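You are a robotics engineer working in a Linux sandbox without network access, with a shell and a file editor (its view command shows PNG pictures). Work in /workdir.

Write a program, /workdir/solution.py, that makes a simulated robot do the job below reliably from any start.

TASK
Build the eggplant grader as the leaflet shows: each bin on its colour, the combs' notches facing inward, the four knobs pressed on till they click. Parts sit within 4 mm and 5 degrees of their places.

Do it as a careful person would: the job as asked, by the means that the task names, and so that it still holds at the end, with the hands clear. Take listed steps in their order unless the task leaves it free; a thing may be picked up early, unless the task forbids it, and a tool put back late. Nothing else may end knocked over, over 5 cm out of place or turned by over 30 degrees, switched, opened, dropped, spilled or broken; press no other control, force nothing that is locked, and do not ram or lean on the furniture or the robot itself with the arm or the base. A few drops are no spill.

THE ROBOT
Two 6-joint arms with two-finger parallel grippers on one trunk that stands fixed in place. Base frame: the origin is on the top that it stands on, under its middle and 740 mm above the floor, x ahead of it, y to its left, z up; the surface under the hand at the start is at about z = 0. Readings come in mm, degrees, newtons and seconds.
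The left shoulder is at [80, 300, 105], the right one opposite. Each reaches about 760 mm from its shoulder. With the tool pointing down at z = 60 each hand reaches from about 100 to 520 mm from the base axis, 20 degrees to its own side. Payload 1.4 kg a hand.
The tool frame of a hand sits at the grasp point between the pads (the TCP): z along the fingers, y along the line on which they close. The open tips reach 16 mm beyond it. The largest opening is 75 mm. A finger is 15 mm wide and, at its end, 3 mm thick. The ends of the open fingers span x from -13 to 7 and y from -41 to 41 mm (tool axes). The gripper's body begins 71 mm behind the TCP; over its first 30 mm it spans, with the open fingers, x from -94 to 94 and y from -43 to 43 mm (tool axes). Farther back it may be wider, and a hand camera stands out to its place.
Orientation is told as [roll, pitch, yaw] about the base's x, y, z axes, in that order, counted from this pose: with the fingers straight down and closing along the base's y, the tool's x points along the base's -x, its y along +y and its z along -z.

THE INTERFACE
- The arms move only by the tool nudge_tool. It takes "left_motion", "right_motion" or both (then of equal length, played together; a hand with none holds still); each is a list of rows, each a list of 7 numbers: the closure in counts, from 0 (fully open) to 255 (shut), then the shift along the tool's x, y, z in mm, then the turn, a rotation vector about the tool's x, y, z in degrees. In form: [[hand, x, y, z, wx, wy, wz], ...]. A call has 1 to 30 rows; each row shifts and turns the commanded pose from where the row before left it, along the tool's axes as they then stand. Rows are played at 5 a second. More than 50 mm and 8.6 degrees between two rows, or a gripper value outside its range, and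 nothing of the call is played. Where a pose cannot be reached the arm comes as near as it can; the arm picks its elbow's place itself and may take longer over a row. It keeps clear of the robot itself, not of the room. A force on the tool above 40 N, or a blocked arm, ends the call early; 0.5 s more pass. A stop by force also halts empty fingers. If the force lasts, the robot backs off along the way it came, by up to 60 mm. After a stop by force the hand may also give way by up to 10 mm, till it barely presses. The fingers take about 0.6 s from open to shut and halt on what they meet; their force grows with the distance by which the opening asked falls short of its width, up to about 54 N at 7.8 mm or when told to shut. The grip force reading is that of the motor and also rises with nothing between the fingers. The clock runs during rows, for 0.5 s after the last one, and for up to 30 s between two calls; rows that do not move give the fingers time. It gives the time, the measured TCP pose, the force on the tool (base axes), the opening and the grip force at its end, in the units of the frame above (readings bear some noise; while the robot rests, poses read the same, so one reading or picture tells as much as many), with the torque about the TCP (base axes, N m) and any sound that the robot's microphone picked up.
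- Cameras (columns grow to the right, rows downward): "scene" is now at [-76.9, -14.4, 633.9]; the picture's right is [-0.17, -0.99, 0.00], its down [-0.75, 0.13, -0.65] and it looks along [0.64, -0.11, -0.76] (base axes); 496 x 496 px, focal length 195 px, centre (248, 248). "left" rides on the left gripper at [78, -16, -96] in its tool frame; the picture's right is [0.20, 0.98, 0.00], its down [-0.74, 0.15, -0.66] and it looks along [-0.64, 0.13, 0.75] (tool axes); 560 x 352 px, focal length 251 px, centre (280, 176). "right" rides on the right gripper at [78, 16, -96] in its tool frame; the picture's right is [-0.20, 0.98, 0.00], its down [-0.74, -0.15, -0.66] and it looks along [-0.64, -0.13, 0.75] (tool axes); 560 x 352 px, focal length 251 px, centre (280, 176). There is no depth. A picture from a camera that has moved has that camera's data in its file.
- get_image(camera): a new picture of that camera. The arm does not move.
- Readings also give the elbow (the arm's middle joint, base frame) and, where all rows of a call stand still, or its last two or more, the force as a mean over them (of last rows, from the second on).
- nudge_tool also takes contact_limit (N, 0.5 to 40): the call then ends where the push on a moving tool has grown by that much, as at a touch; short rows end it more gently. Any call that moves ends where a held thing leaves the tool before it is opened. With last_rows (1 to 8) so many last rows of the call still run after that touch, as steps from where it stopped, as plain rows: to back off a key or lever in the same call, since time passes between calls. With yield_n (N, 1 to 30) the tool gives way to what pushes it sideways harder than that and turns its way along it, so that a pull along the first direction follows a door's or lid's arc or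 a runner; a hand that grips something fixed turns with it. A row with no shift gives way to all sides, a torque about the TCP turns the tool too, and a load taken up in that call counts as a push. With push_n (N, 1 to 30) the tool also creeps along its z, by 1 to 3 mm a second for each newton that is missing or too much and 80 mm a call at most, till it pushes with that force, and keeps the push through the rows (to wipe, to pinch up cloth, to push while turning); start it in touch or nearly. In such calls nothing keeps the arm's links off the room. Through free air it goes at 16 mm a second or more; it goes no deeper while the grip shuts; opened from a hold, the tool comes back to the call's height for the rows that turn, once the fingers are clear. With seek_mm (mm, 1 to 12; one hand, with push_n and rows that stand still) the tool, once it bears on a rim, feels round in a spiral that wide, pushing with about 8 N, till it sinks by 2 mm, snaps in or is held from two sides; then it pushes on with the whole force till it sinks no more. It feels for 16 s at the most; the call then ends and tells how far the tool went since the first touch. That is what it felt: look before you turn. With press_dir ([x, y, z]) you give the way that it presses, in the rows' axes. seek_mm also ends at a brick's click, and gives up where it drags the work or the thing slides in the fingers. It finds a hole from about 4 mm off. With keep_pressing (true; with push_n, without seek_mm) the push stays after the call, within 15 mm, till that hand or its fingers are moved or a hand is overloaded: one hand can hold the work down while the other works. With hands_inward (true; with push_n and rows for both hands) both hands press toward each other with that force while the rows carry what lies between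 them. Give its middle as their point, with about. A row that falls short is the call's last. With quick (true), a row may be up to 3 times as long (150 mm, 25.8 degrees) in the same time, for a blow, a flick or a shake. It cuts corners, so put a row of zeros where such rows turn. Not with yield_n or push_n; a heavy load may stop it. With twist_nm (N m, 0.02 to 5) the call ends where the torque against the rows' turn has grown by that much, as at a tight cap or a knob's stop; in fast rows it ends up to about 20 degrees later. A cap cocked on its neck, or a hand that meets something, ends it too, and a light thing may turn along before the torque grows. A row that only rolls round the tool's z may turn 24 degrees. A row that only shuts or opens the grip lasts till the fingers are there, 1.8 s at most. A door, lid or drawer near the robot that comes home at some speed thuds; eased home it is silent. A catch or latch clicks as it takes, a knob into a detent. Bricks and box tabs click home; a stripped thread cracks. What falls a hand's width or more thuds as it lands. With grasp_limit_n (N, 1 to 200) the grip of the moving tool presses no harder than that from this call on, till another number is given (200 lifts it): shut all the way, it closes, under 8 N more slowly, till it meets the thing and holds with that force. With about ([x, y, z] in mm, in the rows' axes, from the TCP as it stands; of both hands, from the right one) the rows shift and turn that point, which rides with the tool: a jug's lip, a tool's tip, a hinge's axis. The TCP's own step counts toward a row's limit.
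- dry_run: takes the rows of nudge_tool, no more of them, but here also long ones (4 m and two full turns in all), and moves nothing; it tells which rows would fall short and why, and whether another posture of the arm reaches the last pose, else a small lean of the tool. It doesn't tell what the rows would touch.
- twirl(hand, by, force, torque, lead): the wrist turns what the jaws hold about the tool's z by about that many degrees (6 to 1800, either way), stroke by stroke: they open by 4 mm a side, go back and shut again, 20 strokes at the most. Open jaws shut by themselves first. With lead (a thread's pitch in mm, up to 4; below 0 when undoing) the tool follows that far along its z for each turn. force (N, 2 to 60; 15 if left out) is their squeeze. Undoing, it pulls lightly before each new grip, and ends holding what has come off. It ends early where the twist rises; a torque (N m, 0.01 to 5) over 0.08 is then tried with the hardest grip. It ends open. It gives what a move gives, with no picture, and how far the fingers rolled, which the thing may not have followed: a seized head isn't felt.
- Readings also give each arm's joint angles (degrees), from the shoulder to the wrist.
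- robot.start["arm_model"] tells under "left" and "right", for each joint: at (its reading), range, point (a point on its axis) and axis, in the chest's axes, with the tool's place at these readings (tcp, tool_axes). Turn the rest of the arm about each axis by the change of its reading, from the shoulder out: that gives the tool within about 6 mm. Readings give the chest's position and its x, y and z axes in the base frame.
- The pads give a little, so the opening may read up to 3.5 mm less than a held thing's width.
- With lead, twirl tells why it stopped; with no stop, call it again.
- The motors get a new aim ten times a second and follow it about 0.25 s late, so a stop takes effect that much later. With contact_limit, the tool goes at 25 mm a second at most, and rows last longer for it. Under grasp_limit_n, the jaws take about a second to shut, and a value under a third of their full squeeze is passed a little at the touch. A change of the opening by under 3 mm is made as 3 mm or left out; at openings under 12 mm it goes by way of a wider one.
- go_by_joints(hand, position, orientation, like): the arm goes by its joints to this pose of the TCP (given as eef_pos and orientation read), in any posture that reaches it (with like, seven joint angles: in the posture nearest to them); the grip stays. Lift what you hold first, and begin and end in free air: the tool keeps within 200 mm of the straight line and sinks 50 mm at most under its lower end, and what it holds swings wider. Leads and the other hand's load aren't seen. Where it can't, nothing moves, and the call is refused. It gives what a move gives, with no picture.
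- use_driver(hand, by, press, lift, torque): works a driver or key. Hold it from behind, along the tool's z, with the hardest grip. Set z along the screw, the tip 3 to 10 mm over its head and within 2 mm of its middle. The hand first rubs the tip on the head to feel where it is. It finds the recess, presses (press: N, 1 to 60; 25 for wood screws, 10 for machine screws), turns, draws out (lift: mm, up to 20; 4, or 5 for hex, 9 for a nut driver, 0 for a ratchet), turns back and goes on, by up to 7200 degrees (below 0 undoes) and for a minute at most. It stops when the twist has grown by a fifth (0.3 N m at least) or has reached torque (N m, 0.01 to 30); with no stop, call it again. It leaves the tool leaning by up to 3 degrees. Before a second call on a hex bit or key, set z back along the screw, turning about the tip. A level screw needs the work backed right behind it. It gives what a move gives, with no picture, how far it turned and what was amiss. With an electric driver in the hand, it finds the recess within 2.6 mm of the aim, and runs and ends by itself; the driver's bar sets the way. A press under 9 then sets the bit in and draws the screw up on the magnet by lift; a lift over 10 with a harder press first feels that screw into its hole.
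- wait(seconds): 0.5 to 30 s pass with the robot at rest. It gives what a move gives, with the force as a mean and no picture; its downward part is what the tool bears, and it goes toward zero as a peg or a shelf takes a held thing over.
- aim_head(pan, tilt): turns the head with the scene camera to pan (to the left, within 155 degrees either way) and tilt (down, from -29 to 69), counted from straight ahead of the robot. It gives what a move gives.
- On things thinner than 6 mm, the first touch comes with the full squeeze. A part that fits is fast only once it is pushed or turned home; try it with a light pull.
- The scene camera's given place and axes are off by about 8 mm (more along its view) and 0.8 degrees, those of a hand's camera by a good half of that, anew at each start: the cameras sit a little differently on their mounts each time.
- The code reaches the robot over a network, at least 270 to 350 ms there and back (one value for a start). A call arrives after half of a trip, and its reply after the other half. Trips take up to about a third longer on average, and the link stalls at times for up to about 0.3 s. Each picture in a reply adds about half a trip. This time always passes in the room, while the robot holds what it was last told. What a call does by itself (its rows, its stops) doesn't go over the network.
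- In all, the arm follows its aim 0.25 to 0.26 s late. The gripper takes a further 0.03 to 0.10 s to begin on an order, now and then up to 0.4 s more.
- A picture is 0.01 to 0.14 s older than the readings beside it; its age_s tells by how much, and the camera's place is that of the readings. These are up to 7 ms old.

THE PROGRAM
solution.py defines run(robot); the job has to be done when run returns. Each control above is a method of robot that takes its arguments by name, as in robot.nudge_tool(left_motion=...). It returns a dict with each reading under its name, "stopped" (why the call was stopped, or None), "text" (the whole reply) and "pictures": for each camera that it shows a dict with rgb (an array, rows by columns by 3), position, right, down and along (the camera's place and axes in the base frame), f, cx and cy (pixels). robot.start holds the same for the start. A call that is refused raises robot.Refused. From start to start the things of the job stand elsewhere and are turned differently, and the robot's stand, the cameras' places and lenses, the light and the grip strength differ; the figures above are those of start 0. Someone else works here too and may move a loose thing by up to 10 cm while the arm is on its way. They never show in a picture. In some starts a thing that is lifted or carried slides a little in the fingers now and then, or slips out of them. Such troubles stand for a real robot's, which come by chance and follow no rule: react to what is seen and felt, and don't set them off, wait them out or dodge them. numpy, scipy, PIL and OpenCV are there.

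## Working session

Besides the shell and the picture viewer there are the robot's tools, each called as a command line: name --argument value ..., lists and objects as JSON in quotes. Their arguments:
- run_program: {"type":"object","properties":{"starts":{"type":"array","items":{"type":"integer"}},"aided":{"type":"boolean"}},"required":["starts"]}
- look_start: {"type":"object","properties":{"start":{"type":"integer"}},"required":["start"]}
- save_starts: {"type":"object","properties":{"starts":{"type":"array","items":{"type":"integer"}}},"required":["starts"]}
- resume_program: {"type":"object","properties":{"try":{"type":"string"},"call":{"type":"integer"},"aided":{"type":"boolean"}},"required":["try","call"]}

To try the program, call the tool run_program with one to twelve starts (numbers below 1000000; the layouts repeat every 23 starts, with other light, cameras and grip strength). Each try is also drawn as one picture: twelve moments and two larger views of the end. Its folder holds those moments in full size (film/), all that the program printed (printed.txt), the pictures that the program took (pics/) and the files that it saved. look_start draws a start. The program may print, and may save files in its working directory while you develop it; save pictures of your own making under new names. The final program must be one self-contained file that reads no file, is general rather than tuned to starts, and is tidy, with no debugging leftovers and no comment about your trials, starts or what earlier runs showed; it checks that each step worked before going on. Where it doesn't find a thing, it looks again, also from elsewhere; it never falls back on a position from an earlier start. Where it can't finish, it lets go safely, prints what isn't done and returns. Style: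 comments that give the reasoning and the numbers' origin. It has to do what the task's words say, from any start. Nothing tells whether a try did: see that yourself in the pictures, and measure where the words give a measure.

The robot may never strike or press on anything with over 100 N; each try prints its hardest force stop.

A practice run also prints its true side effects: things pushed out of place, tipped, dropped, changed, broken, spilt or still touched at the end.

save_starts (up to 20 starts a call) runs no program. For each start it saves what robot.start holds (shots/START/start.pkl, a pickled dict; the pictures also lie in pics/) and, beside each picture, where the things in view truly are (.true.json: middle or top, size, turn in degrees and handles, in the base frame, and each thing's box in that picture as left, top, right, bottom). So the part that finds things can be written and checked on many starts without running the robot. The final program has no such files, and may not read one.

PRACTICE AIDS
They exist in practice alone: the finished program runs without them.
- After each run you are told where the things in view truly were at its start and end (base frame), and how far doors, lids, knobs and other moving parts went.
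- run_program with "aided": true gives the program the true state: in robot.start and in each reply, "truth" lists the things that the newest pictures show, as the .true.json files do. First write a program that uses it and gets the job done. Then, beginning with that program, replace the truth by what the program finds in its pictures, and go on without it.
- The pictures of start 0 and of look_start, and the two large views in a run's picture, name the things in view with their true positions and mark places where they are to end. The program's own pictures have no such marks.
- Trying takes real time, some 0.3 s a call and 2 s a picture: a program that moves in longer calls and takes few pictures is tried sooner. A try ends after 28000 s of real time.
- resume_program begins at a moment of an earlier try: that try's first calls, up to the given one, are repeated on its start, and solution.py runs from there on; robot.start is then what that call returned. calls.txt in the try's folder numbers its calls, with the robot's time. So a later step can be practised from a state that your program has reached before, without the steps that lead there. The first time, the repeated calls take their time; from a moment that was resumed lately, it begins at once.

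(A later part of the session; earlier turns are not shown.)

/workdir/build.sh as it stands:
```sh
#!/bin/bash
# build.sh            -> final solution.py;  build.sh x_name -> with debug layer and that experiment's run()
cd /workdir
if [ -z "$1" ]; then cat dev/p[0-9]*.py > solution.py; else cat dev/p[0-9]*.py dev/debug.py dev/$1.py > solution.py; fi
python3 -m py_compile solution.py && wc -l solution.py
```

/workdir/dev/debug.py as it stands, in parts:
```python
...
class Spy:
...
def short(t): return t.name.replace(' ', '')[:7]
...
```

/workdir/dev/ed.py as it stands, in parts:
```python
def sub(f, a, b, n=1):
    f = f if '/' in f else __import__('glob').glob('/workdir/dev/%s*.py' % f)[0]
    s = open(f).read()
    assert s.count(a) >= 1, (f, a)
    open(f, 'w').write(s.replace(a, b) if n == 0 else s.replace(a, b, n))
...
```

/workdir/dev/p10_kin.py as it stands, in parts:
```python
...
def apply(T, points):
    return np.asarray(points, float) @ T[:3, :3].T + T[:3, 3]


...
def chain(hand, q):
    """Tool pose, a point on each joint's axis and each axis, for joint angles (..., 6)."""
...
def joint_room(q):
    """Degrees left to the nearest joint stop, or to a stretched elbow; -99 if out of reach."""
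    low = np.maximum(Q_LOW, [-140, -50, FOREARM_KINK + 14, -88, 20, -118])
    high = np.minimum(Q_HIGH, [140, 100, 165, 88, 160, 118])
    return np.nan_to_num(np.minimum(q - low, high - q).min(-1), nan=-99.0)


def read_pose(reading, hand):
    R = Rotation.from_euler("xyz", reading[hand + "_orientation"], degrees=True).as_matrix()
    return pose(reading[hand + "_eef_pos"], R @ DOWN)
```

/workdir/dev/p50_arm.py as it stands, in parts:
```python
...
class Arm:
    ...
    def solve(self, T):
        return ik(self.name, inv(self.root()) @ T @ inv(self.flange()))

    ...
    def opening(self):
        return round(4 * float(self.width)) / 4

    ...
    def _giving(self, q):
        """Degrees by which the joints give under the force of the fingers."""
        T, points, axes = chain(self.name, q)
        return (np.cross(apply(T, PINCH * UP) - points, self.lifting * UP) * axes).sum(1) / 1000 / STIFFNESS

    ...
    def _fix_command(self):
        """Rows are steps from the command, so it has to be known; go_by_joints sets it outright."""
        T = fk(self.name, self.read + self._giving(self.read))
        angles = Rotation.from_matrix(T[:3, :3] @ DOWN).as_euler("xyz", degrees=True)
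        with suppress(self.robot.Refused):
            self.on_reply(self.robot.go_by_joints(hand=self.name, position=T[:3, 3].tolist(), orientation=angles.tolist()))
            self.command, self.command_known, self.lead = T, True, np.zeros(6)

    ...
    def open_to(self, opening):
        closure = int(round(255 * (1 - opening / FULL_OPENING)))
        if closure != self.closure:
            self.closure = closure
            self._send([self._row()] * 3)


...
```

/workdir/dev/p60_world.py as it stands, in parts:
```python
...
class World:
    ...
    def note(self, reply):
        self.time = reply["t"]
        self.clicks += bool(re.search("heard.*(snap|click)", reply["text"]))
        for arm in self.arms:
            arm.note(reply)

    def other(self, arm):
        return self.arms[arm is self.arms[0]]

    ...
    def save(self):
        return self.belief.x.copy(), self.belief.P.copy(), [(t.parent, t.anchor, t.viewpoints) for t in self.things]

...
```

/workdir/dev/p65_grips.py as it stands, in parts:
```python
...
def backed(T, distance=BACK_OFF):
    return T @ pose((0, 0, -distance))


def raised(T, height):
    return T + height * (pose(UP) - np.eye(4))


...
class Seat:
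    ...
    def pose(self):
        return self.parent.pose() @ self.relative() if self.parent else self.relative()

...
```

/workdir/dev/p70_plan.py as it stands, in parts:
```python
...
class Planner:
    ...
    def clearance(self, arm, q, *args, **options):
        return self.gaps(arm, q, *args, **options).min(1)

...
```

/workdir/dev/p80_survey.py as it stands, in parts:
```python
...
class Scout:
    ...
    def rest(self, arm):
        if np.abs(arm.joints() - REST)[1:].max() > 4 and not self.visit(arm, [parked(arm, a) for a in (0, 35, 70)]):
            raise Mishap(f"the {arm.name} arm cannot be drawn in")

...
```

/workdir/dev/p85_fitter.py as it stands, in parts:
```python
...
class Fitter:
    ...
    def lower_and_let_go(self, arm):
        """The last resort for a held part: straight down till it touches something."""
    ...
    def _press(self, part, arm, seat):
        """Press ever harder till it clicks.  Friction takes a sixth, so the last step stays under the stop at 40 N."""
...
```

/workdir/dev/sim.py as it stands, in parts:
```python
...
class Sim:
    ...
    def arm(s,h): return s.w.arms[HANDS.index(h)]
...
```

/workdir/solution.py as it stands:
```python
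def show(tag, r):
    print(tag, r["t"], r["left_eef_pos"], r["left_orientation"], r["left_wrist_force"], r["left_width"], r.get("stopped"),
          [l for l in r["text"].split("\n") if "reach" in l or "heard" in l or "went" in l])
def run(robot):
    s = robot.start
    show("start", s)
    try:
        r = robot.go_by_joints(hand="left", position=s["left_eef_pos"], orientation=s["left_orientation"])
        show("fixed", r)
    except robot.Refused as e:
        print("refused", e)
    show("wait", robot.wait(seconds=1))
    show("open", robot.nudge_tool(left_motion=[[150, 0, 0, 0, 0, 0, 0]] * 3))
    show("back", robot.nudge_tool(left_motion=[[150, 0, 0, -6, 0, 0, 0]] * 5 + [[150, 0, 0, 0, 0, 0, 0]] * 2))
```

```bash
cd /workdir && cat dev/p65_grips.py | sed -n 1,214p; cat dev/t_sim.py | head -150
```

```text
# ---------------------------------------------------------------------------
# How the parts may be held, and where they belong
# ---------------------------------------------------------------------------

BACK_OFF = 45.0              # a hand comes and goes this far along its fingers
LEANS = np.arange(-52.5, 53, 7.5)
HALF_TURN = flat(0, 0, 180)


def backed(T, distance=BACK_OFF):
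    return T @ pose((0, 0, -distance))


def raised(T, height):
    return T + height * (pose(UP) - np.eye(4))


class Grips:
    """The tool poses, in a part's axes, at which it can be pinched, each with a cost."""

    def __init__(self, shape, pinches, width, wide, weight, alike=(np.eye(4), HALF_TURN)):
        """pinches: (point, direction of closing, that of the fingers, cost); wide: the opening to come with;
        weight: in N, as the arm feels it; alike: the turns that leave the part looking the same."""
        self.width, self.wide, self.weight, self.alike = width, wide, weight, np.array(alike)
        self.loose = max(width + 8, 13.0)         # smaller openings are reached by way of a wider one
        poses, costs = [], []
        for point, across, along, cost in pinches:
            for y in (across, -across):
                for lean in LEANS:
                    z = rot(y, lean) @ along
                    poses.append(pose(point - PINCH * z, np.c_[np.cross(y, z), y, z]))
                    costs.append(cost + (lean / 45) ** 2)
        poses, room = np.array(poses), np.inf
        for hand in HANDS:
            balls = hand_balls(hand, wide)
            for back in (0, 15, 30):
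                far = shape.distance(placed(backed(poses, back), balls), balls[:, 3] + 12)
                room = np.minimum(room, (far - 1.15 * balls[:, 3]).min(1))
        self.poses = poses[room > 2.5]
        self.costs = (costs + ramp(room, 6, 2.5))[room > 2.5]
        corners = shape.hull()
        edges = [dotted([a, b], 10) for a in corners for b in corners if (b > a).sum() == 1 and (b >= a).all()]
        self.outline = np.unique(np.concatenate(edges), axis=0)


def from_above(point, R, cost):
    """A pinch whose fingers close along R's x and point against its z."""
    return np.array(point, float), R[:, 0], -R[:, 2], cost


def bin_grips(shape):
    """By a wall, which slopes by 2 degrees: the gap between two bins is too narrow for a finger."""
    pinches = []
    for k in (-1, 1):
        pinches += [from_above((k * 26.35, y, 30), rot("y", 2 * k), abs(y) / 40) for y in (-30, -15, 0, 15, 30)]
        pinches += [from_above((x, k * 73.8, 30), rot("x", -2.4 * k) @ rot("z", 90), 2.0) for x in (-10, 0, 10)]
    return Grips(shape, pinches, 3.0, 24.0, 0.5)


def comb_grips(shape, colour):
    """Below the pockets; the farther from the middle, the more its weight twists it in the fingers."""
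    pinches = [from_above((0, y, COMB_TOP[colour] - 21), np.eye(3), (y / 28) ** 2) for y in range(-50, 51, 10)]
    return Grips(shape, pinches, 16.0, 34.0, COMB_TOP[colour] / 44, [np.eye(4)])


def rod_grips(shape):
    """Near the middle; with the very tips only if it lies on the table or close to another."""
    pinches = [from_above(rot("y", roll) @ (0, y, z), rot("y", roll), (y / 25) ** 2 + (roll / 45) ** 2 + z)
               for y in range(-60, 61, 15) for z, step in ((0, 10), (3.5, 40), (5, 20)) for roll in range(-40, 41, step)]
    return Grips(shape, pinches, 2 * ROD_RADIUS, 22.0, 0.6,
                 [pose(R=rot("z", end) @ rot("y", roll)) for end in (0, 180) for roll in range(-80, 81, 10)])


def keeper_grips(shape):
    pinches = [from_above((0, y, z), np.eye(3), (y / 40) ** 2 + (z - 8.5) / 4)
               for y in range(-60, 61, 15) for z in (8.5, 10, 11.5)]
    pinches += [from_above((5, y, KEEPER_HEIGHT / 2), rot("y", 90), 3 + (y / 40) ** 2) for y in range(-60, 61, 30)]      # toppled
    return Grips(shape, pinches, 16.0, 34.0, 0.4)


def knob_grips(shape):
    """Upright; on its side, across it or by its ends; on its head."""
    pinches = [from_above(z * UP, rot("z", yaw), (z - 9) / 4) for yaw in range(0, 180, 15) for z in (9, 10.5, 12)]
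    pinches += [from_above((x, 0, 9), rot("y", 90) @ rot("z", yaw), 3 + x / 2) for x in (0, 1.5, 3) for yaw in (0, 90)]
    pinches += [from_above(z * UP, rot("z", yaw) @ rot("y", 180), 3) for yaw in range(0, 180, 15) for z in (6, 8)]
    return Grips(shape, pinches, 2 * KNOB_RADIUS, 36.0, 0.0, [flat(0, 0, yaw) for yaw in range(0, 360, 15)])


# The part's ends (across, along, up; from their places) before and after one of them goes in,
# and how far off (across, along) that end may be for it.
Stage = namedtuple("Stage", "hover sunk window")


class Seat:
    """Where a part belongs: a pose in its parent's axes."""

    TOLERANCE, TILT = 3.3, 3.5   # the task's 4 mm and 5 degrees, less what the pictures may be off

    def __init__(self, parts, parent, T, depth, ends, window=(1.0, 1.0), slide=0.0, lift=None, clicks=False):
        """parts: those that may go here; depth: how far a part sinks after it can first touch;
        ends: [(point of the part, what takes it)]; slide: how far short of its stop the first end may go in;
        lift: height at which it is in the open; clicks: whether it has to be pressed home."""
        self.parts, self.part = parts, None
        self.falls = False           # whether a part is let go before it rests
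        self.parent, self.T, self.depth, self.ends, self.clicks = parent, T, depth, ends, clicks
        self.window, self.slide, self.lift = np.array(window), slide, lift or depth + 20
        self.roomy = min(window) > 2 and not slide

    def tilted(self, tilt, drop):
        """A copy of this Seat on the table, at which the part is let go tilted about its y and so many mm up."""
        seat, T = copy(self), self.T @ pose(R=rot("y", -tilt))
        seat.T, seat.falls = raised(T, drop - apply(T, self.parts[0].shape.hull())[:, 2].min()), tilt + drop > 0
        return seat

    def points(self):
        return np.array([point for point, _ in self.ends], float)

    def takers(self):
        return list(dict.fromkeys(taker for _, taker in self.ends if taker))

    def relative(self):
        return self.T

    def pose(self):
        return self.parent.pose() @ self.relative() if self.parent else self.relative()

    def _axes(self):
        """Level axes: across, along (from the first end to the last) and up."""
        along = unit(self.pose()[:3, 1] * [1, 1, 0]) * (-1 if self.ends[0][0][1] > 0 else 1)
        return np.c_[np.cross(along, UP), along, UP]

    def miss(self, T):
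        """How far from their places the ends are with the part at T."""
        return (apply(T, self.points()) - apply(self.pose(), self.points())) @ self._axes()

    def missed_by(self, miss):
        """The part's pose at which its ends are that far from their places."""
        T = self.pose()
        ends = apply(T, self.points())
        to = ends + miss @ self._axes().T
        R = turn(np.degrees(np.cross(unit(ends[-1] - ends[0]), unit(to[-1] - to[0])))) @ T[:3, :3]
        return pose(to[0] - R @ self.points()[0], R)

    def stages(self):
        """A long part goes in one end first, so that only one thing at a time has to be hit.

        Where it can, that end enters short of its stop and then slides up against it, which frees
        the other end lengthwise; the sides then guide it down like the blades of scissors.
        """
        def at(slide, heights, lowest):
            return np.array([(0, slide, max(self.depth + height, lowest)) for height in heights[:len(self.ends)]])

        if self.roomy:
            return [Stage(at(0, (2, 2), 0.5), at(0, (-5, -5), 0.5), self.window)]
        window = self.window + [0, 10 * self.slide]
        first = Stage(at(self.slide, (2, 11), 0.5), at(self.slide, (-6, 3), -0.5), window)
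        if self.slide:
            beyond = -0.8 * self.slide             # the soft wrist makes a newton or less of this
            return [first, Stage(at(beyond, (-6.5, 3), 0.5), at(beyond, (-11, -9), -0.5), window)]
        return [first, Stage(at(0, (-7, 2), 0.5), at(0, (-12, -6), -0.5), self.window)][:len(self.ends)]

    def holds(self, T):
        """Whether a part at T is in it: on a rim it would be higher by the whole depth, or tilted."""
        miss = min((self.miss(T @ turned) for turned in (np.eye(4), HALF_TURN)), key=np.linalg.norm)
        aside = miss[:, :2].mean(0, keepdims=True) if self.roomy else miss[:, :2]      # a bin may be yawed in its cell
        return (np.hypot(*(aside / self.TOLERANCE).T).max() < 1 and np.abs(miss[:, 2]).max() < max(0.6 * self.depth, 3.0)
                and T[:3, 2] @ self.pose()[:3, 2] > np.cos(np.radians(self.TILT)))

    def ends_in(self, T):
        """How many of the ends, from the first on, have gone in with the part at T."""
        return int(np.cumprod(self.miss(T)[:, 2] < max(self.depth - 2.4, 3.0)).sum())


class RodSeat(Seat):
    """Between a pocket of the tall comb and the one across from it, wherever the combs stand."""

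    # Once in, a rod has less play than pictures of it have scatter.  So it may seem off by half a pocket,
    # and lengthwise by a whole one: if it were, an end would be too high or too low.
    TOLERANCE, TILT = (6.5, 13.0), 180

    def __init__(self, rods, base, combs, number):
        # A rod is round, so it finds its pocket from some millimetres off.
        ends = [((0, -ROD_HALF, 0), combs[0]), ((0, ROD_HALF, 0), combs[1])]
        super().__init__(rods, base, None, POCKET_DEPTH, ends, (3.0, 4.0), 4.5)
        self.pockets = [(comb, (POCKET_BACK, k * POCKETS[comb.colour][number], COMB_TOP[comb.colour] - POCKET_DEPTH + ROD_RADIUS))
                        for comb, k in zip(combs, (1, -1))]

    def relative(self):
        a, b = (apply(comb.relative(), pocket) for comb, pocket in self.pockets)
        along = unit(b - a)
        across = unit(np.cross(along, UP))
        return pose((a + b) / 2, np.c_[across, along, np.cross(across, along)])


class Hunt:
    """Where an opening may truly be, given the spots at which a part has failed to go in."""

    SPOTS = np.mgrid[-3:3.1:0.25, -3:3.1:0.25].reshape(2, -1).T

    def __init__(self, window):
        self.window, self.misses = window, 0
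        self.odds = (1 + (self.SPOTS ** 2).sum(1)) ** -2.5      # pictures place it within a millimetre, mostly

    def _hits(self, landings):
        return np.exp(-0.7 * cdist(landings / self.window, self.SPOTS / self.window) ** 3)

    def aim(self):
        return self.SPOTS[(self._hits(self.SPOTS) @ self.odds).argmax()]

    def failed(self, landing):
        self.odds = self.odds * (1 - 0.9 * self._hits(landing[None])[0])
        self.misses += 1
# python3 dev/t_sim.py x_name start : run that experiment on the offline stand-in, in /tmp/sim/START
import glob,pickle,json,sys,os,shutil
for f in sorted(glob.glob('/workdir/dev/p[0-9]*.py')): exec(compile(open(f).read(),f,'exec'))
import time
class Fake:
    def __init__(s,n): s.start=pickle.load(open(f'/workdir/shots/{n}/start.pkl','rb'))
exec('def truth'+open('/workdir/dev/load.py').read().split('def truth')[1])
exec(compile(open('/workdir/dev/sim.py').read(),'sim.py','exec'))
n=int(sys.argv[2]);d=f'/tmp/sim/{n}';shutil.rmtree(d,ignore_errors=True);os.makedirs(d);os.chdir(d)
sim=Sim(n)
for f in ('debug',sys.argv[1]): exec(compile(open(f'/workdir/dev/{f}.py').read(),f,'exec'))
_b=begin
def begin(*a):
    j=_b(*a)
    for t in j.world.things:
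        if hasattr(t,'grips'): t.grips.weight=0.0
    return j
run(sim)
for t in sim.w.things[2:]:
    T=inv(sim.j.base.pose())@t.pose()
    if hasattr(t,'grips') and np.abs(T[:2,3]).max()<160: print(t.name,T[:3,3],'%.1f'%yaw_of(T),end='; ')
```

```bash
cd /workdir && cp -r dev old/dev_ctx15a 2>/dev/null; cat dev/ed.py; python3 - <<'E'
import sys; sys.path.insert(0,'dev')
from ed import sub
sub('p50','''        """Play rows; false if they were cut short, when the command is where the tool stopped."""''',
 '''        """Play rows; false if they were cut short."""''')
sub('p50','''            if cut_short:
                self.command, self.command_known = read_pose(reply, self.name), False
''','''            if cut_short:
                # If the tool still pushes, the command lies far beyond it: the hand would drop there on opening.
                self.lifting = -self.force[2] if self.force[2] > LEAST_PUSH else max(self.lifting, 0.0)
                self.command, self.command_known = fk(self.name, self.read + self._giving(self.read, self.lifting)), False
                self._fix_command()
''')
sub('p50','''    def _giving(self, q):
        """Degrees by which the joints give under the force of the fingers."""
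        T, points, axes = chain(self.name, q)
        return (np.cross(apply(T, PINCH * UP) - points, self.lifting * UP) * axes).sum(1) / 1000 / STIFFNESS
''','''    def _giving(self, q, lifting):
        """Degrees by which the joints give under an upward force of the fingers."""
        T, points, axes = chain(self.name, q)
        return (np.cross(apply(T, PINCH * UP) - points, lifting * UP) * axes).sum(1) / 1000 / STIFFNESS
''')
sub('p50','''            start, self.command = self.command, fk(self.name, read + self.lead + self.lag * way + self._giving(q))
''','''            ahead = self.lead + self.lag * way + self._giving(q, self.lifting)
            start, self.command = self.command, fk(self.name, read + ahead)
''')
sub('p50','''        """Rows are steps from the command, so it has to be known; go_by_joints sets it outright."""
        T = fk(self.name, self.read + self._giving(self.read))
''','''        """Rows are steps from the command, so it has to be known; go_by_joints sets it outright, and ends any push."""
        lifting = max(self.lifting, 0.0)
        T = fk(self.name, self.read + self._giving(self.read, lifting))
''')
sub('p50','''            self.command, self.command_known, self.lead = T, True, np.zeros(6)
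''','''            self.command, self.command_known, self.lead, self.lifting = T, True, np.zeros(6), lifting
''')
sub('p50','''SLIP = np.array''','''LEAST_PUSH = 8.0                                     # N: a smaller force reading may be the joints' friction
SLIP = np.array''')
sub('p80','''        tools = np.array([raised(backed(arm.pose(), back), up) for up in (0, 30) for back in (0, 30)])
        q = arm.solve(tools)
        room = np.minimum(self.planner.clearance(arm, np.nan_to_num(q)), TRAVEL_GAP)
        best = np.where(joint_room(q) > 1, room - [0, 2, 2, 4], -99).argmax()
''','''        steps = [(back, up) for up in (0, 30) for back in (0, 30, 80)]      # the last is more than a finger's length
        tools = np.array([raised(backed(arm.pose(), back), up) for back, up in steps])
        q = arm.solve(tools)
        room = np.minimum(self.planner.clearance(arm, np.nan_to_num(q)), TRAVEL_GAP)
        best = np.where(joint_room(q) > 1, room - np.sum(steps, 1) / 15, -99).argmax()
''')
sub('p85','''        if seat.clicks and world.clicks == clicks:
            self._press(part, arm, seat)
''','''        if seat.clicks and world.clicks == clicks:
            # A push takes the command some 100 mm beyond the hand, and the robot refuses that near its other arm.
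            with suppress(Mishap):
                self.scout.rest(world.other(arm))
            eyes = [arm]
            self._press(part, arm, seat)
''')
sub('p90','''        """End with the hands empty and drawn in, whatever has gone before."""''','''        """End with the hands empty and drawn in, whatever has gone before.  One arm may be in the other's way at first."""''')
sub('p90','''        for arm in self.world.arms:
            with suppress(Mishap):
                if arm.held:
                    self.fitter.lower_and_let_go(arm)
                self.scout.rest(arm)
''','''        for arm in self.world.arms * 2:
            try:
                if arm.held:
                    self.fitter.lower_and_let_go(arm)
                self.scout.rest(arm)
            except Mishap as mishap:
                print(mishap)
''')
E
grep -n "_giving\|self.arms =" dev/*.py; sed -n 1,200p dev/sim.py; sed -n 1,80p dev/p60_world.py
```

```text
def sub(f, a, b, n=1):
    f = f if '/' in f else __import__('glob').glob('/workdir/dev/%s*.py' % f)[0]
    s = open(f).read()
    assert s.count(a) >= 1, (f, a)
    open(f, 'w').write(s.replace(a, b) if n == 0 else s.replace(a, b, n))
def cut(f, start, end, new):
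    f = __import__('glob').glob('/workdir/dev/%s*.py' % f)[0]
    s = open(f).read(); a = s.index(start); b = s.index(end, a) if end else len(s)
    open(f, 'w').write(s[:a] + new + s[b:])
dev/p50_arm.py:153:                self.command, self.command_known = fk(self.name, self.read + self._giving(self.read, self.lifting)), False
dev/p50_arm.py:164:    def _giving(self, q, lifting):
dev/p50_arm.py:177:            ahead = self.lead + self.lag * way + self._giving(q, self.lifting)
dev/p50_arm.py:196:        T = fk(self.name, self.read + self._giving(self.read, lifting))
dev/p60_world.py:20:        self.arms = [Arm(robot, self.belief, hand, self.note) for hand in HANDS]
# offline stand-in for the robot: kinematics + own renderer, no physics.  exec after load.py
COL={'table':(125,128,126),'wood':(150,112,70),'yellow':(190,160,30),'orange':(190,90,30),'red':(170,40,45),'blue':(35,85,170),'green':(35,110,55),'white':(215,212,205),'black':(50,50,52),'steel':(220,222,222),'brown':(70,55,40),'robot':(20,20,22)}
COLS=np.array([COL[p] for p in PAINTS],float)
def true_layout(n):
    j=Job(Fake(n));w=j.world
    if os.path.exists(f'/workdir/layouts/{n%23}.pkl'):
        s=pickle.load(open(f'/workdir/layouts/{n%23}.pkl','rb'));own=w.things
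        for t,T in zip(w.things,s): t.parent=None;t.anchor=T
        return j
    T=truth(n);get=lambda name:[t for t in T if t['name']==name]
    P=lambda t,d=0,z=0:flat(*t['centre'][:2],t['yaw']+d,z);Z=np.zeros(6)
    w.find(w.head,w.things[0]);w.belief.P*=0
    j.base.put(None,P(get('grader base')[0]),Z)
    for b,t in zip(j.bins,get('size bin')): b.put(None,P(t,0 if 0 else 0)@flat(0,0,0),Z)
    a,b=get('tall comb')[0],get('short comb')[0];c=(np.array(a['centre'])+b['centre'])/2;d=np.array(b['centre'])-a['centre']
    j.combs[0].parent.put(None,flat(c[0],c[1],np.degrees(np.arctan2(d[1],d[0]))),Z)
    r=np.array([t['centre'] for t in get('grading rod')]);r=r[r[:,0].argsort()];d=unit(r[-1]-r[0]);c=r[0]+46.2*d
    j.rods[0].parent.put(None,flat(c[0],c[1],np.degrees(np.arctan2(d[1],d[0]))),Z)
    for b,t in zip(j.keepers,get('keeper bar')): b.put(None,P(t),Z)
    for b,t in zip(j.knobs,get('push knob')): b.put(None,P(t),Z)
    for t in w.things:
        if not t.found(): t.put(None,j.planner.free_spots(t,2000)[0].T,Z)
    for t in w.things:
        if t.parent: t.attach(None)
    return j
class Sim:
    class Refused(Exception): pass
    def __init__(s,n,err=1.0):
        s.start=Fake(n).start;s.j=true_layout(n);s.w=s.j.world;s.rng=np.random.default_rng(n);s.head=s.start['pictures']['scene']
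        for a in s.w.arms:
            s.w.belief.x[a.offset]=err*s.rng.normal(size=6)*1.5;s.w.belief.x[a.mount]=err*s.rng.normal(size=6)*[2,2,4,.4,.4,.4];a.cmd=read_pose(s.start,a.name)
        s.w.belief.x[s.w.head.mount]=err*s.rng.normal(size=6)*[5,5,7,.6,.6,.6];s.worst=99
    def arm(s,h): return s.w.arms[HANDS.index(h)]
    def reply(s,text=''):
        r={'t':0.0,'stopped':None,'text':text+'heard: snap'*any(a.lift<-15 for a in DBG['world'].arms),'pictures':{}}
        for a in s.w.arms:
            T=fk(a.name,a.read);r[a.name+'_eef_pos']=T[:3,3];r[a.name+'_orientation']=Rotation.from_matrix(T[:3,:3]@DOWN).as_euler('xyz',degrees=True)
            r[a.name+'_joint angles']=np.zeros(7);r[a.name+'_width']=a.width;r[a.name+'_wrist_force']=[0,0,0]
        return r
    def step(s,a):
        q=ik(a.name,a.cmd)
        if np.isnan(q).any() or (q<Q_LOW).any() or (q>Q_HIGH).any(): a.cmd=fk(a.name,a.read);return False
        lag=np.array(FRICTION_LAG)+s.rng.normal(size=6)*0.05
        a.read=np.clip(a.read,q-lag,q+lag);a.moments=weight_moments(a.name,a.read);return True
    def nudge_tool(s,left_motion=None,right_motion=None,**k):
        a=s.arm('left' if left_motion else 'right');rows=left_motion or right_motion;assert len(rows)<=30
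        for row in rows:
            assert np.linalg.norm(row[1:4])<=50 and np.linalg.norm(row[4:])<=8.6 and 0<=row[0]<=255
            a.cmd=a.cmd@twist(np.array(row[1:]))
            if not s.step(a): return s.reply('out of reach')
            want=75*(1-row[0]/255)
            if a.held and want>a.held.grips.width: a.held.attach(None);a.held=None
            if not a.held and want<a.width-1:
                for t in s.w.things:
                    if hasattr(t,'grips') and want<t.grips.width and t.shape.distance(apply(inv(t.pose())@a.pose(),[(0,0,PINCH)]),9)[0]<2.5:
                        t.attach(a);a.held=t;break
            a.width=a.held.grips.width-1.5 if a.held else want
        return s.reply()
    def go_by_joints(s,hand,position,orientation):
        a=s.arm(hand);a.cmd=pose(position,Rotation.from_euler('xyz',orientation,degrees=True).as_matrix()@DOWN);s.step(a);return s.reply()
    def wait(s,seconds): return s.reply()
    def get_image(s,camera):
        w=s.w;eye=w.head if camera=='scene' else s.arm(camera);p=eye.picture;C=eye.camera()
        rays=p.rays(np.stack(np.meshgrid(np.arange(p.width),np.arange(p.height)),-1)).reshape(-1,3)
        depth,paint,normal,owner=cast(list(zip(w._shapes(),inv(C)@w._poses())),rays)
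        n=normal@C[:3,:3].T;n[owner<0]=UP
        rgb=COLS[paint]*(0.72+0.28*n[:,2]+0.1*n[:,0]+0.08*n[:,1])[:,None]
        hit=np.nonzero(owner==0)[0];L=apply(inv(w.things[0].pose())@C,rays[hit]*depth[hit,None])
        rgb[hit[(np.abs(wrap(L[:,1]-51,102))<35)&(np.abs(wrap(L[:,2]/.866-55,128))<25)&(L[:,2]<200)]]=(120,70,50)
        rgb=rgb.reshape(p.height,p.width,3).astype(np.float32)
        for b in w.blinds(eye):
            if b[2]>b[3]: cv2.fillConvexPoly(rgb,p.silhouette(b[:3]+0.8*b[3]*BALL_CORNERS),(30,30,30))
        rgb=(cv2.GaussianBlur(rgb,(0,0),0.8)+s.rng.normal(size=rgb.shape)*2).clip(0,255).astype(np.uint8)
        G=p.camera if camera=='scene' else fk(camera,eye.read)@eye.given_mount
        return {'text':'','stopped':None,'pictures':{camera:dict(rgb=rgb,position=G[:3,3],right=G[:3,0],down=G[:3,1],along=G[:3,2],f=p.f,cx=p.centre[0]+.5,cy=p.centre[1]+.5)}}


# ---------------------------------------------------------------------------
# The world: looking at things and finding them
# ---------------------------------------------------------------------------

TABLE_AREA = ((0, 760), (-720, 580))       # where things are searched for
FARTHEST = 650.0                           # from an arm's axis: beyond that no hand gets down to the table
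FOUND_SCORE = 0.42                         # of a search; a plain view scores 0.7 and more
GOOD_SHARE = 0.55                          # of a thing's edges; a plain view shows 0.7 and more
CLOSE_VIEW = 0.6                           # pixels a mm
ASTRAY = spread(3, 3, 3, 2)                # how far off its seat a part lies that has caught on the rim


class World:
    def __init__(self, robot):
        self.robot = robot
        self.belief = Belief()
        self.head = Head(self.belief, robot.start)
        self.arms = [Arm(robot, self.belief, hand, self.note) for hand in HANDS]
        self.things = []
        self.at_work = []                  # the things that the step under way depends on
        self.decoys = []                   # (name, place) of what looked like a thing but was not
        self.clicks = 0                    # how many have been heard
        self.time = robot.start["t"]
        self.stand = stand_shape()
        self.random = np.random.default_rng(0)

    def add(self, kind, *args, **options):
        self.things.append(kind(self.belief, *args, **options))
        return self.things[-1]

    def note(self, reply):
        self.time = reply["t"]
        self.clicks += bool(re.search("heard.*(snap|click)", reply["text"]))
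        for arm in self.arms:
            arm.note(reply)

    def other(self, arm):
        return self.arms[arm is self.arms[0]]

    def known(self):
        return [thing for thing in self.things if thing.found()]

    def family(self, thing):
        return [thing] + [t for child in self.things if child.parent is thing for t in self.family(child)]

    def save(self):
        return self.belief.x.copy(), self.belief.P.copy(), [(t.parent, t.anchor, t.viewpoints) for t in self.things]

    def restore(self, saved):
        self.belief.x, self.belief.P = saved[0].copy(), saved[1].copy()
        for thing, state in zip(self.things, saved[2]):
            thing.parent, thing.anchor, thing.viewpoints = state

    # --- what a camera should see

    def _owners(self):
        return self.known() + self.arms

    def _shapes(self):
        return [t.shape for t in self.known()] + [gripper_shape(arm.opening()) for arm in self.arms] + [self.stand]

    def _poses(self):
        return np.array([owner.pose() for owner in self._owners()] + [np.eye(4)])

    def bodies(self, eye):
        """All that is known, as (shape, pose in the camera)."""
        return list(zip(self._shapes(), inv(eye.camera()) @ self._poses()))

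    def blinds(self, eye):
        """The balls of the arms (up to the hands' bodies) that hide things from a camera, in its axes."""
        balls = np.concatenate([arm.balls()[:LINK_BALLS + 7 * (arm is not eye)] for arm in self.arms])
        balls[:, :3] = apply(inv(eye.camera()), balls[:, :3])
        return balls[np.linalg.norm(balls[:, :3], axis=1) > balls[:, 3] + 10]

    def numbers(self, things):
        owners = self._owners()
        return [owners.index(t) for t in things]
```

save_starts --starts '[136]'

```text
shots/136: start.pkl, pics/000_scene.true.json, pics/000_right.true.json, pics/000_left.true.json
```

```bash
cd /workdir && cat > dev/x_cut.py <<'E'
def run(robot):
    spy = Spy(robot); now = robot.start
    spy.start = pickle.load(open('/workdir/shots/136/start.pkl', 'rb'))
    job = Job(spy); w = job.world; w.note(now)
    arm, knob = w.arms[0], job.knobs[0]
    arm.closure, w.arms[1].closure = 255, 204
    arm._fix_command()
    knob.put(arm, np.eye(4), np.zeros(6)); arm.held, arm.held_width = knob, arm.width
    def tell(tag): print(tag, fk('left', arm.read)[:3, 3], 'F', arm.force, 'lifting', arm.lifting, 'known', arm.command_known, 'clicks', w.clicks)
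    tell('before'); home = raised(arm.pose(), -1)
    for force in (16, 22, 28, 34, 39, 43):
        arm.lift = -force
        ok = arm.go(home, free=False); tell('press %d %s' % (force, ok))
        if not ok: break
    arm.lift = 0.0
    print(arm.go(home, free=False)); tell('unloaded')
    arm.held = None; arm.open_to(knob.grips.loose); tell('open')
    print(arm.go(backed(arm.pose(), 30), step=6)); tell('backed')
E
./build.sh x_cut
```

```text
3236 solution.py
```

resume_program --try "038_start136" --call 681 --aided true

```text
start 136: the program ran to its end; ended at 1447 s after 9 calls; force stops 0; side effects: none; picture: runs/042_start136/film.png
truly, at the start (base frame, mm): grader base middle [355.0, -102.0, 16.0], turned -90.0 degrees; size bin middle [269.0, -403.0, 20.0], turned -89.0 degrees; size bin middle [321.0, -318.0, 20.0], turned -91.0 degrees; size bin middle [385.0, -548.0, 20.0], turned 6.0 degrees; size bin middle [542.0, -491.0, 20.0], turned 71.0 degrees; tall comb middle [309.0, 208.0, 72.0], turned -91.0 degrees; keeper bar middle [229.0, 355.0, 7.0], turned -49.0 degrees; short comb middle [308.0, 154.0, 60.0], turned -91.0 degrees; keeper bar middle [387.0, 356.0, 7.0], turned 152.0 degrees; grading rod middle [536.0, 233.0, 18.0], turned -167.0 degrees; grading rod middle [567.0, 240.0, 18.0], turned -167.0 degrees; grading rod middle [597.0, 247.0, 18.0], turned -167.0 degrees; grading rod middle [627.0, 253.0, 18.0], turned -167.0 degrees; push knob middle [202.0, -79.0, 9.0], turned 47.0 degrees; push knob middle [517.0, -76.0, 9.0], turned -169.0 degrees; push knob middle [126.0, -127.0, 9.0], turned 97.0 degrees
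truly, at the end (base frame, mm): grader base middle [355.0, -102.0, 16.0], turned -90.0 degrees; size bin middle [355.0, -11.0, 32.0], turned -90.0 degrees; size bin middle [357.0, -71.0, 32.0], turned -90.0 degrees; size bin middle [356.0, -132.0, 32.0], turned 90.0 degrees; size bin middle [354.0, -194.0, 32.0], turned 90.0 degrees; tall comb middle [356.0, 37.0, 76.0], turned -90.0 degrees; keeper bar middle [354.0, -240.0, 99.0], turned 90.0 degrees; short comb middle [355.0, -241.0, 64.0], turned -90.0 degrees; keeper bar middle [356.0, 37.0, 124.0], turned 90.0 degrees; grading rod middle [416.0, -102.0, 97.0], turned 35.0 degrees; grading rod middle [293.0, -104.0, 97.0], turned 25.0 degrees; grading rod middle [376.0, -102.0, 97.0], turned 32.0 degrees; grading rod middle [335.0, -102.0, 97.0], turned 168.0 degrees; push knob middle [450.0, 37.0, 141.0], turned 136.0 degrees; push knob middle [449.0, -241.0, 116.0], turned 33.0 degrees; push knob middle [261.0, -241.0, 116.0], turned 86.0 degrees
before [447.1  36.9 152.5] F [0.1 0.2 0.2] lifting 0.0 known True clicks 0
press 16 True [445.6  37.3 149. ] F [-0.1  0.1 14.6] lifting -16.0 known True clicks 0
press 22 True [444.4  37.8 147.5] F [-1.5 -0.2 19.8] lifting -22.0 known True clicks 0
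press 28 True [442.8  37.5 141.8] F [ 0.2 -0.8 25.7] lifting -28.0 known True clicks 1
press 34 False [447.   36.9 150.4] F [ 0.4 -2.5  4.9] lifting 0.0 known True clicks 1
True
unloaded [447.3  36.8 151.1] F [-1.8  0.6 -1.8] lifting 0.0 known True clicks 1
open [447.2  37.5 151.9] F [-1.   0.2 -1. ] lifting 0.0 known True clicks 1
True
backed [432.3  36.2 178.4] F [-0.4  0.7 -0.4] lifting 0.0 known True clicks 1
```

```bash
cd /workdir && (OMP_NUM_THREADS=1 python3 dev/t_sim.py x_all 4 2>&1 | tail -3 | cut -c1-300); python3 -c "
from PIL import Image
im=Image.open('runs/038_start125/film/'+sorted(__import__('os').listdir('runs/038_start125/film'))[-1]); print(im.size)"; cat > dev/ends.py <<'E'
# python3 dev/ends.py RUN -> v/a.png : the last film frame of each start, enlarged around the grader
import sys,glob,os
from PIL import Image,ImageDraw
D=sorted(glob.glob('/workdir/runs/%03d_start*'%int(sys.argv[1])))
W,H=480,400
out=Image.new('RGB',(W*4,H*((len(D)+3)//4)))
for k,d in enumerate(D):
    im=Image.open(sorted(glob.glob(d+'/film/*.png'))[-1]).convert('RGB');s=im.width/496
    im=im.crop([int(v*s) for v in (170,165,380,340)]).resize((W,H),Image.LANCZOS)
    ImageDraw.Draw(im).text((4,4),os.path.basename(d),fill='yellow');out.paste(im,(k%4*W,k//4*H))
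out.save('/workdir/v/a.png')
E
python3 dev/ends.py 38
```

```text
DONE [] calls 616 pics 212 clicks 4 170s
yellow bin [-91.    0.1  12.7] -0.0; orange bin [-30.3   0.1  12.3] -0.2; red bin [31.1 -0.6 11.6] 179.8; blue bin [90.8  0.2 12.1] -0.2; green comb [-139.3   -0.5   11.9] 0.1; white comb [139.3  -0.3  11.9] -179.9; rod [-1.2 61.  97.7] 95.2; rod [-0.5 19.8 97.5] 91.2; rod [  0.7 -20.6  98.3] 87.2; 
(640, 400)
```

View /workdir/v/a.png

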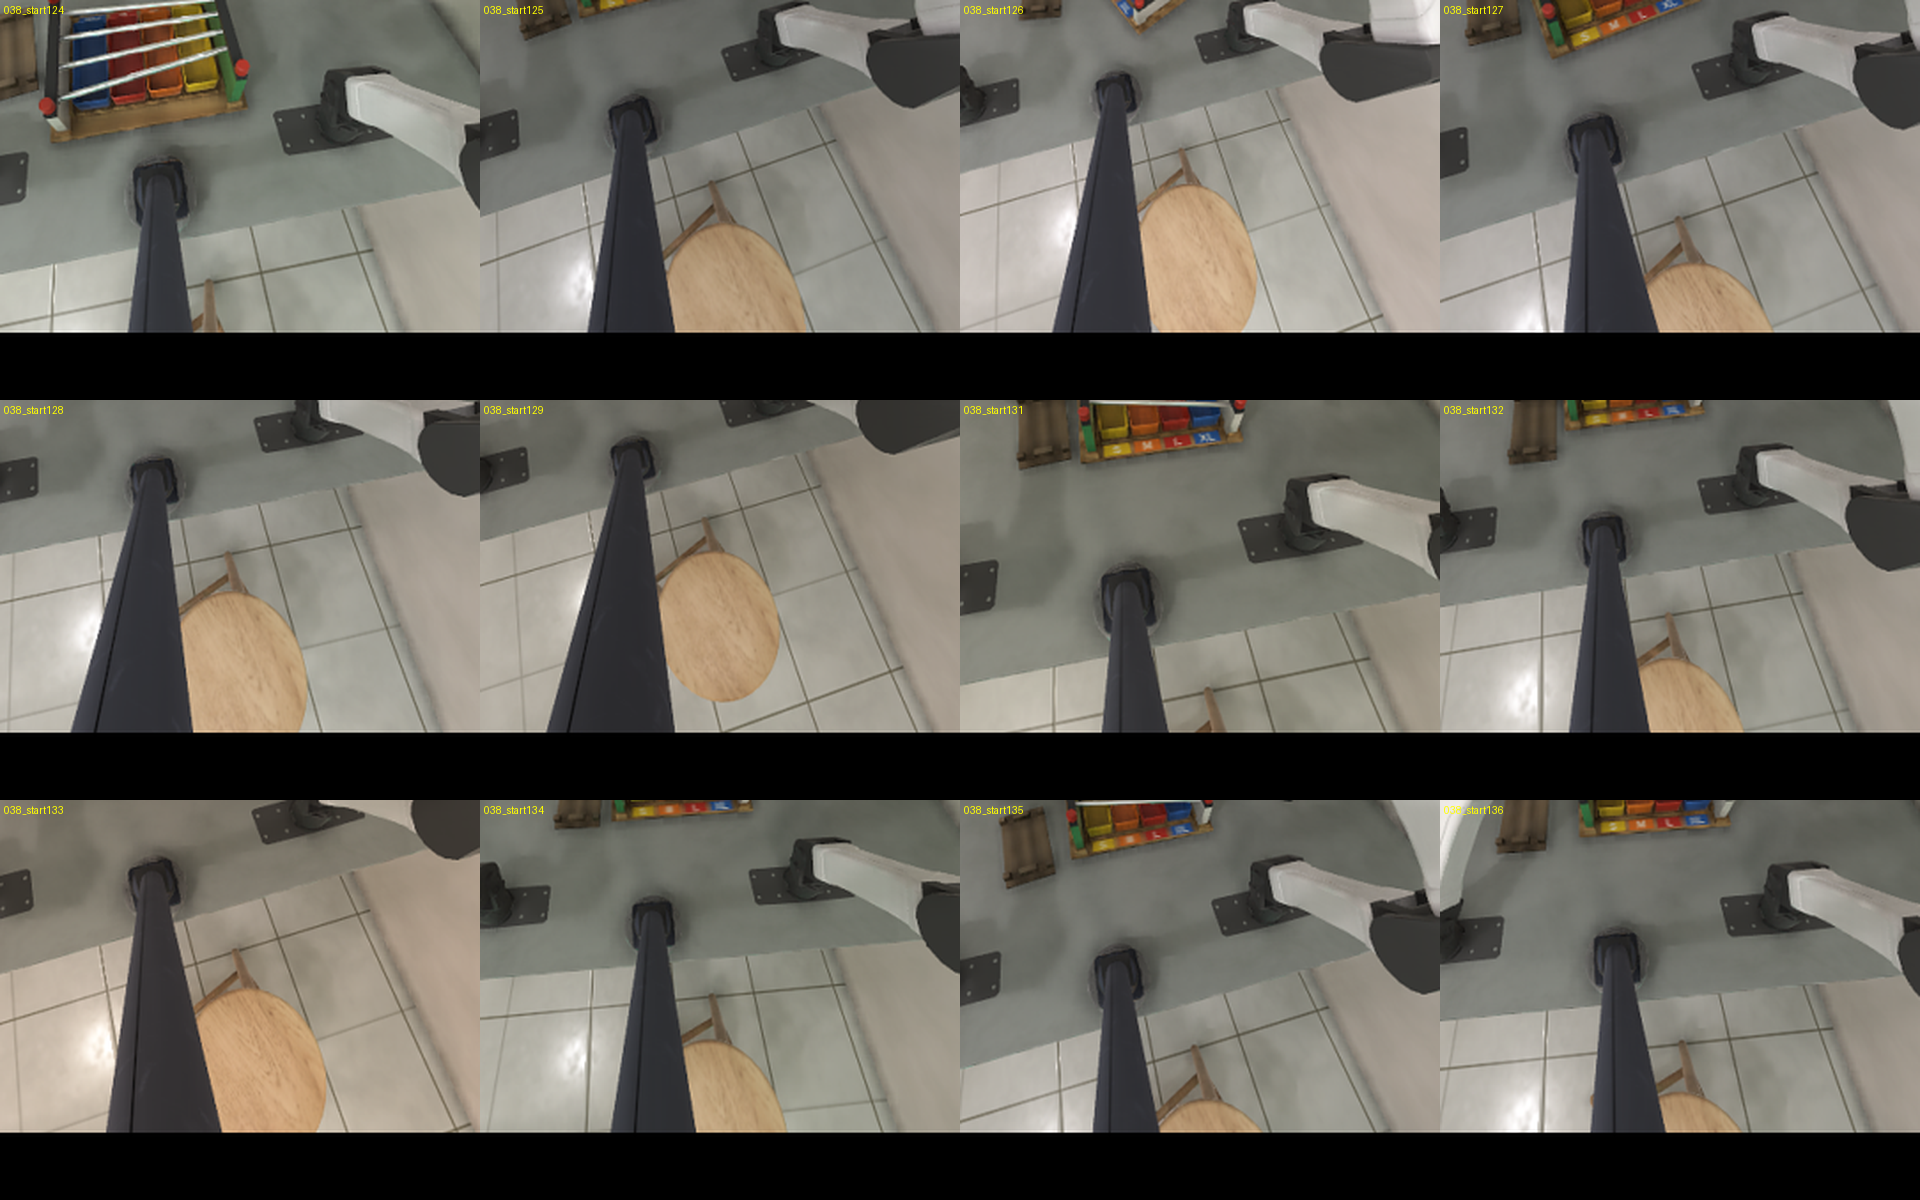

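```bash
cd /workdir && sed -i 's/;s=im.width\/496/;s=1/; s/(170,165,380,340)/(262,122,430,262)/' dev/ends.py && python3 dev/ends.py 38
```

```text
(no output)
```

View /workdir/v/a.png

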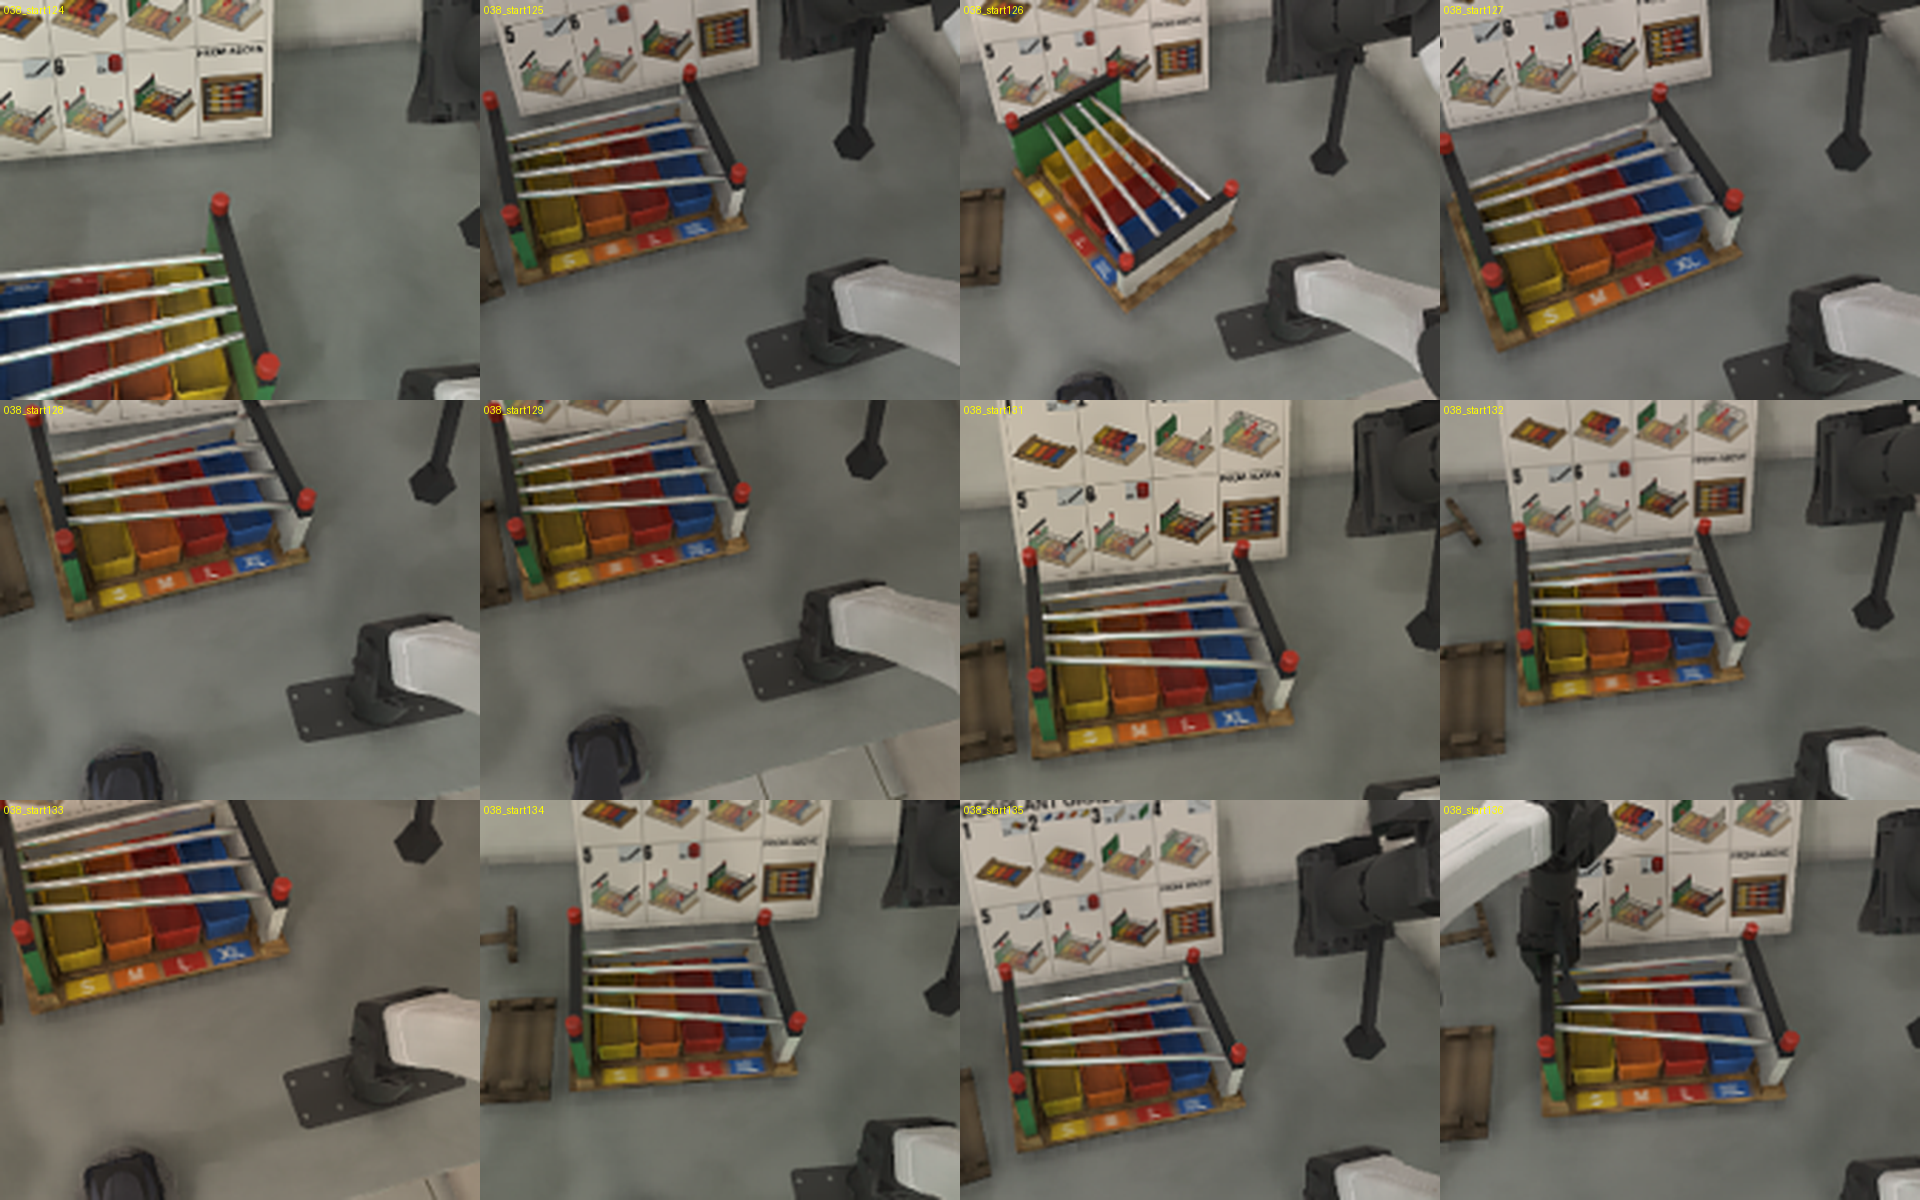

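```bash
cd /workdir && sed -i 's/(262,122,430,262)/(232,100,436,270)/' dev/ends.py && ./build.sh && cp solution.py old/solution_ctx15b.py
```

```text
3052 solution.py
```

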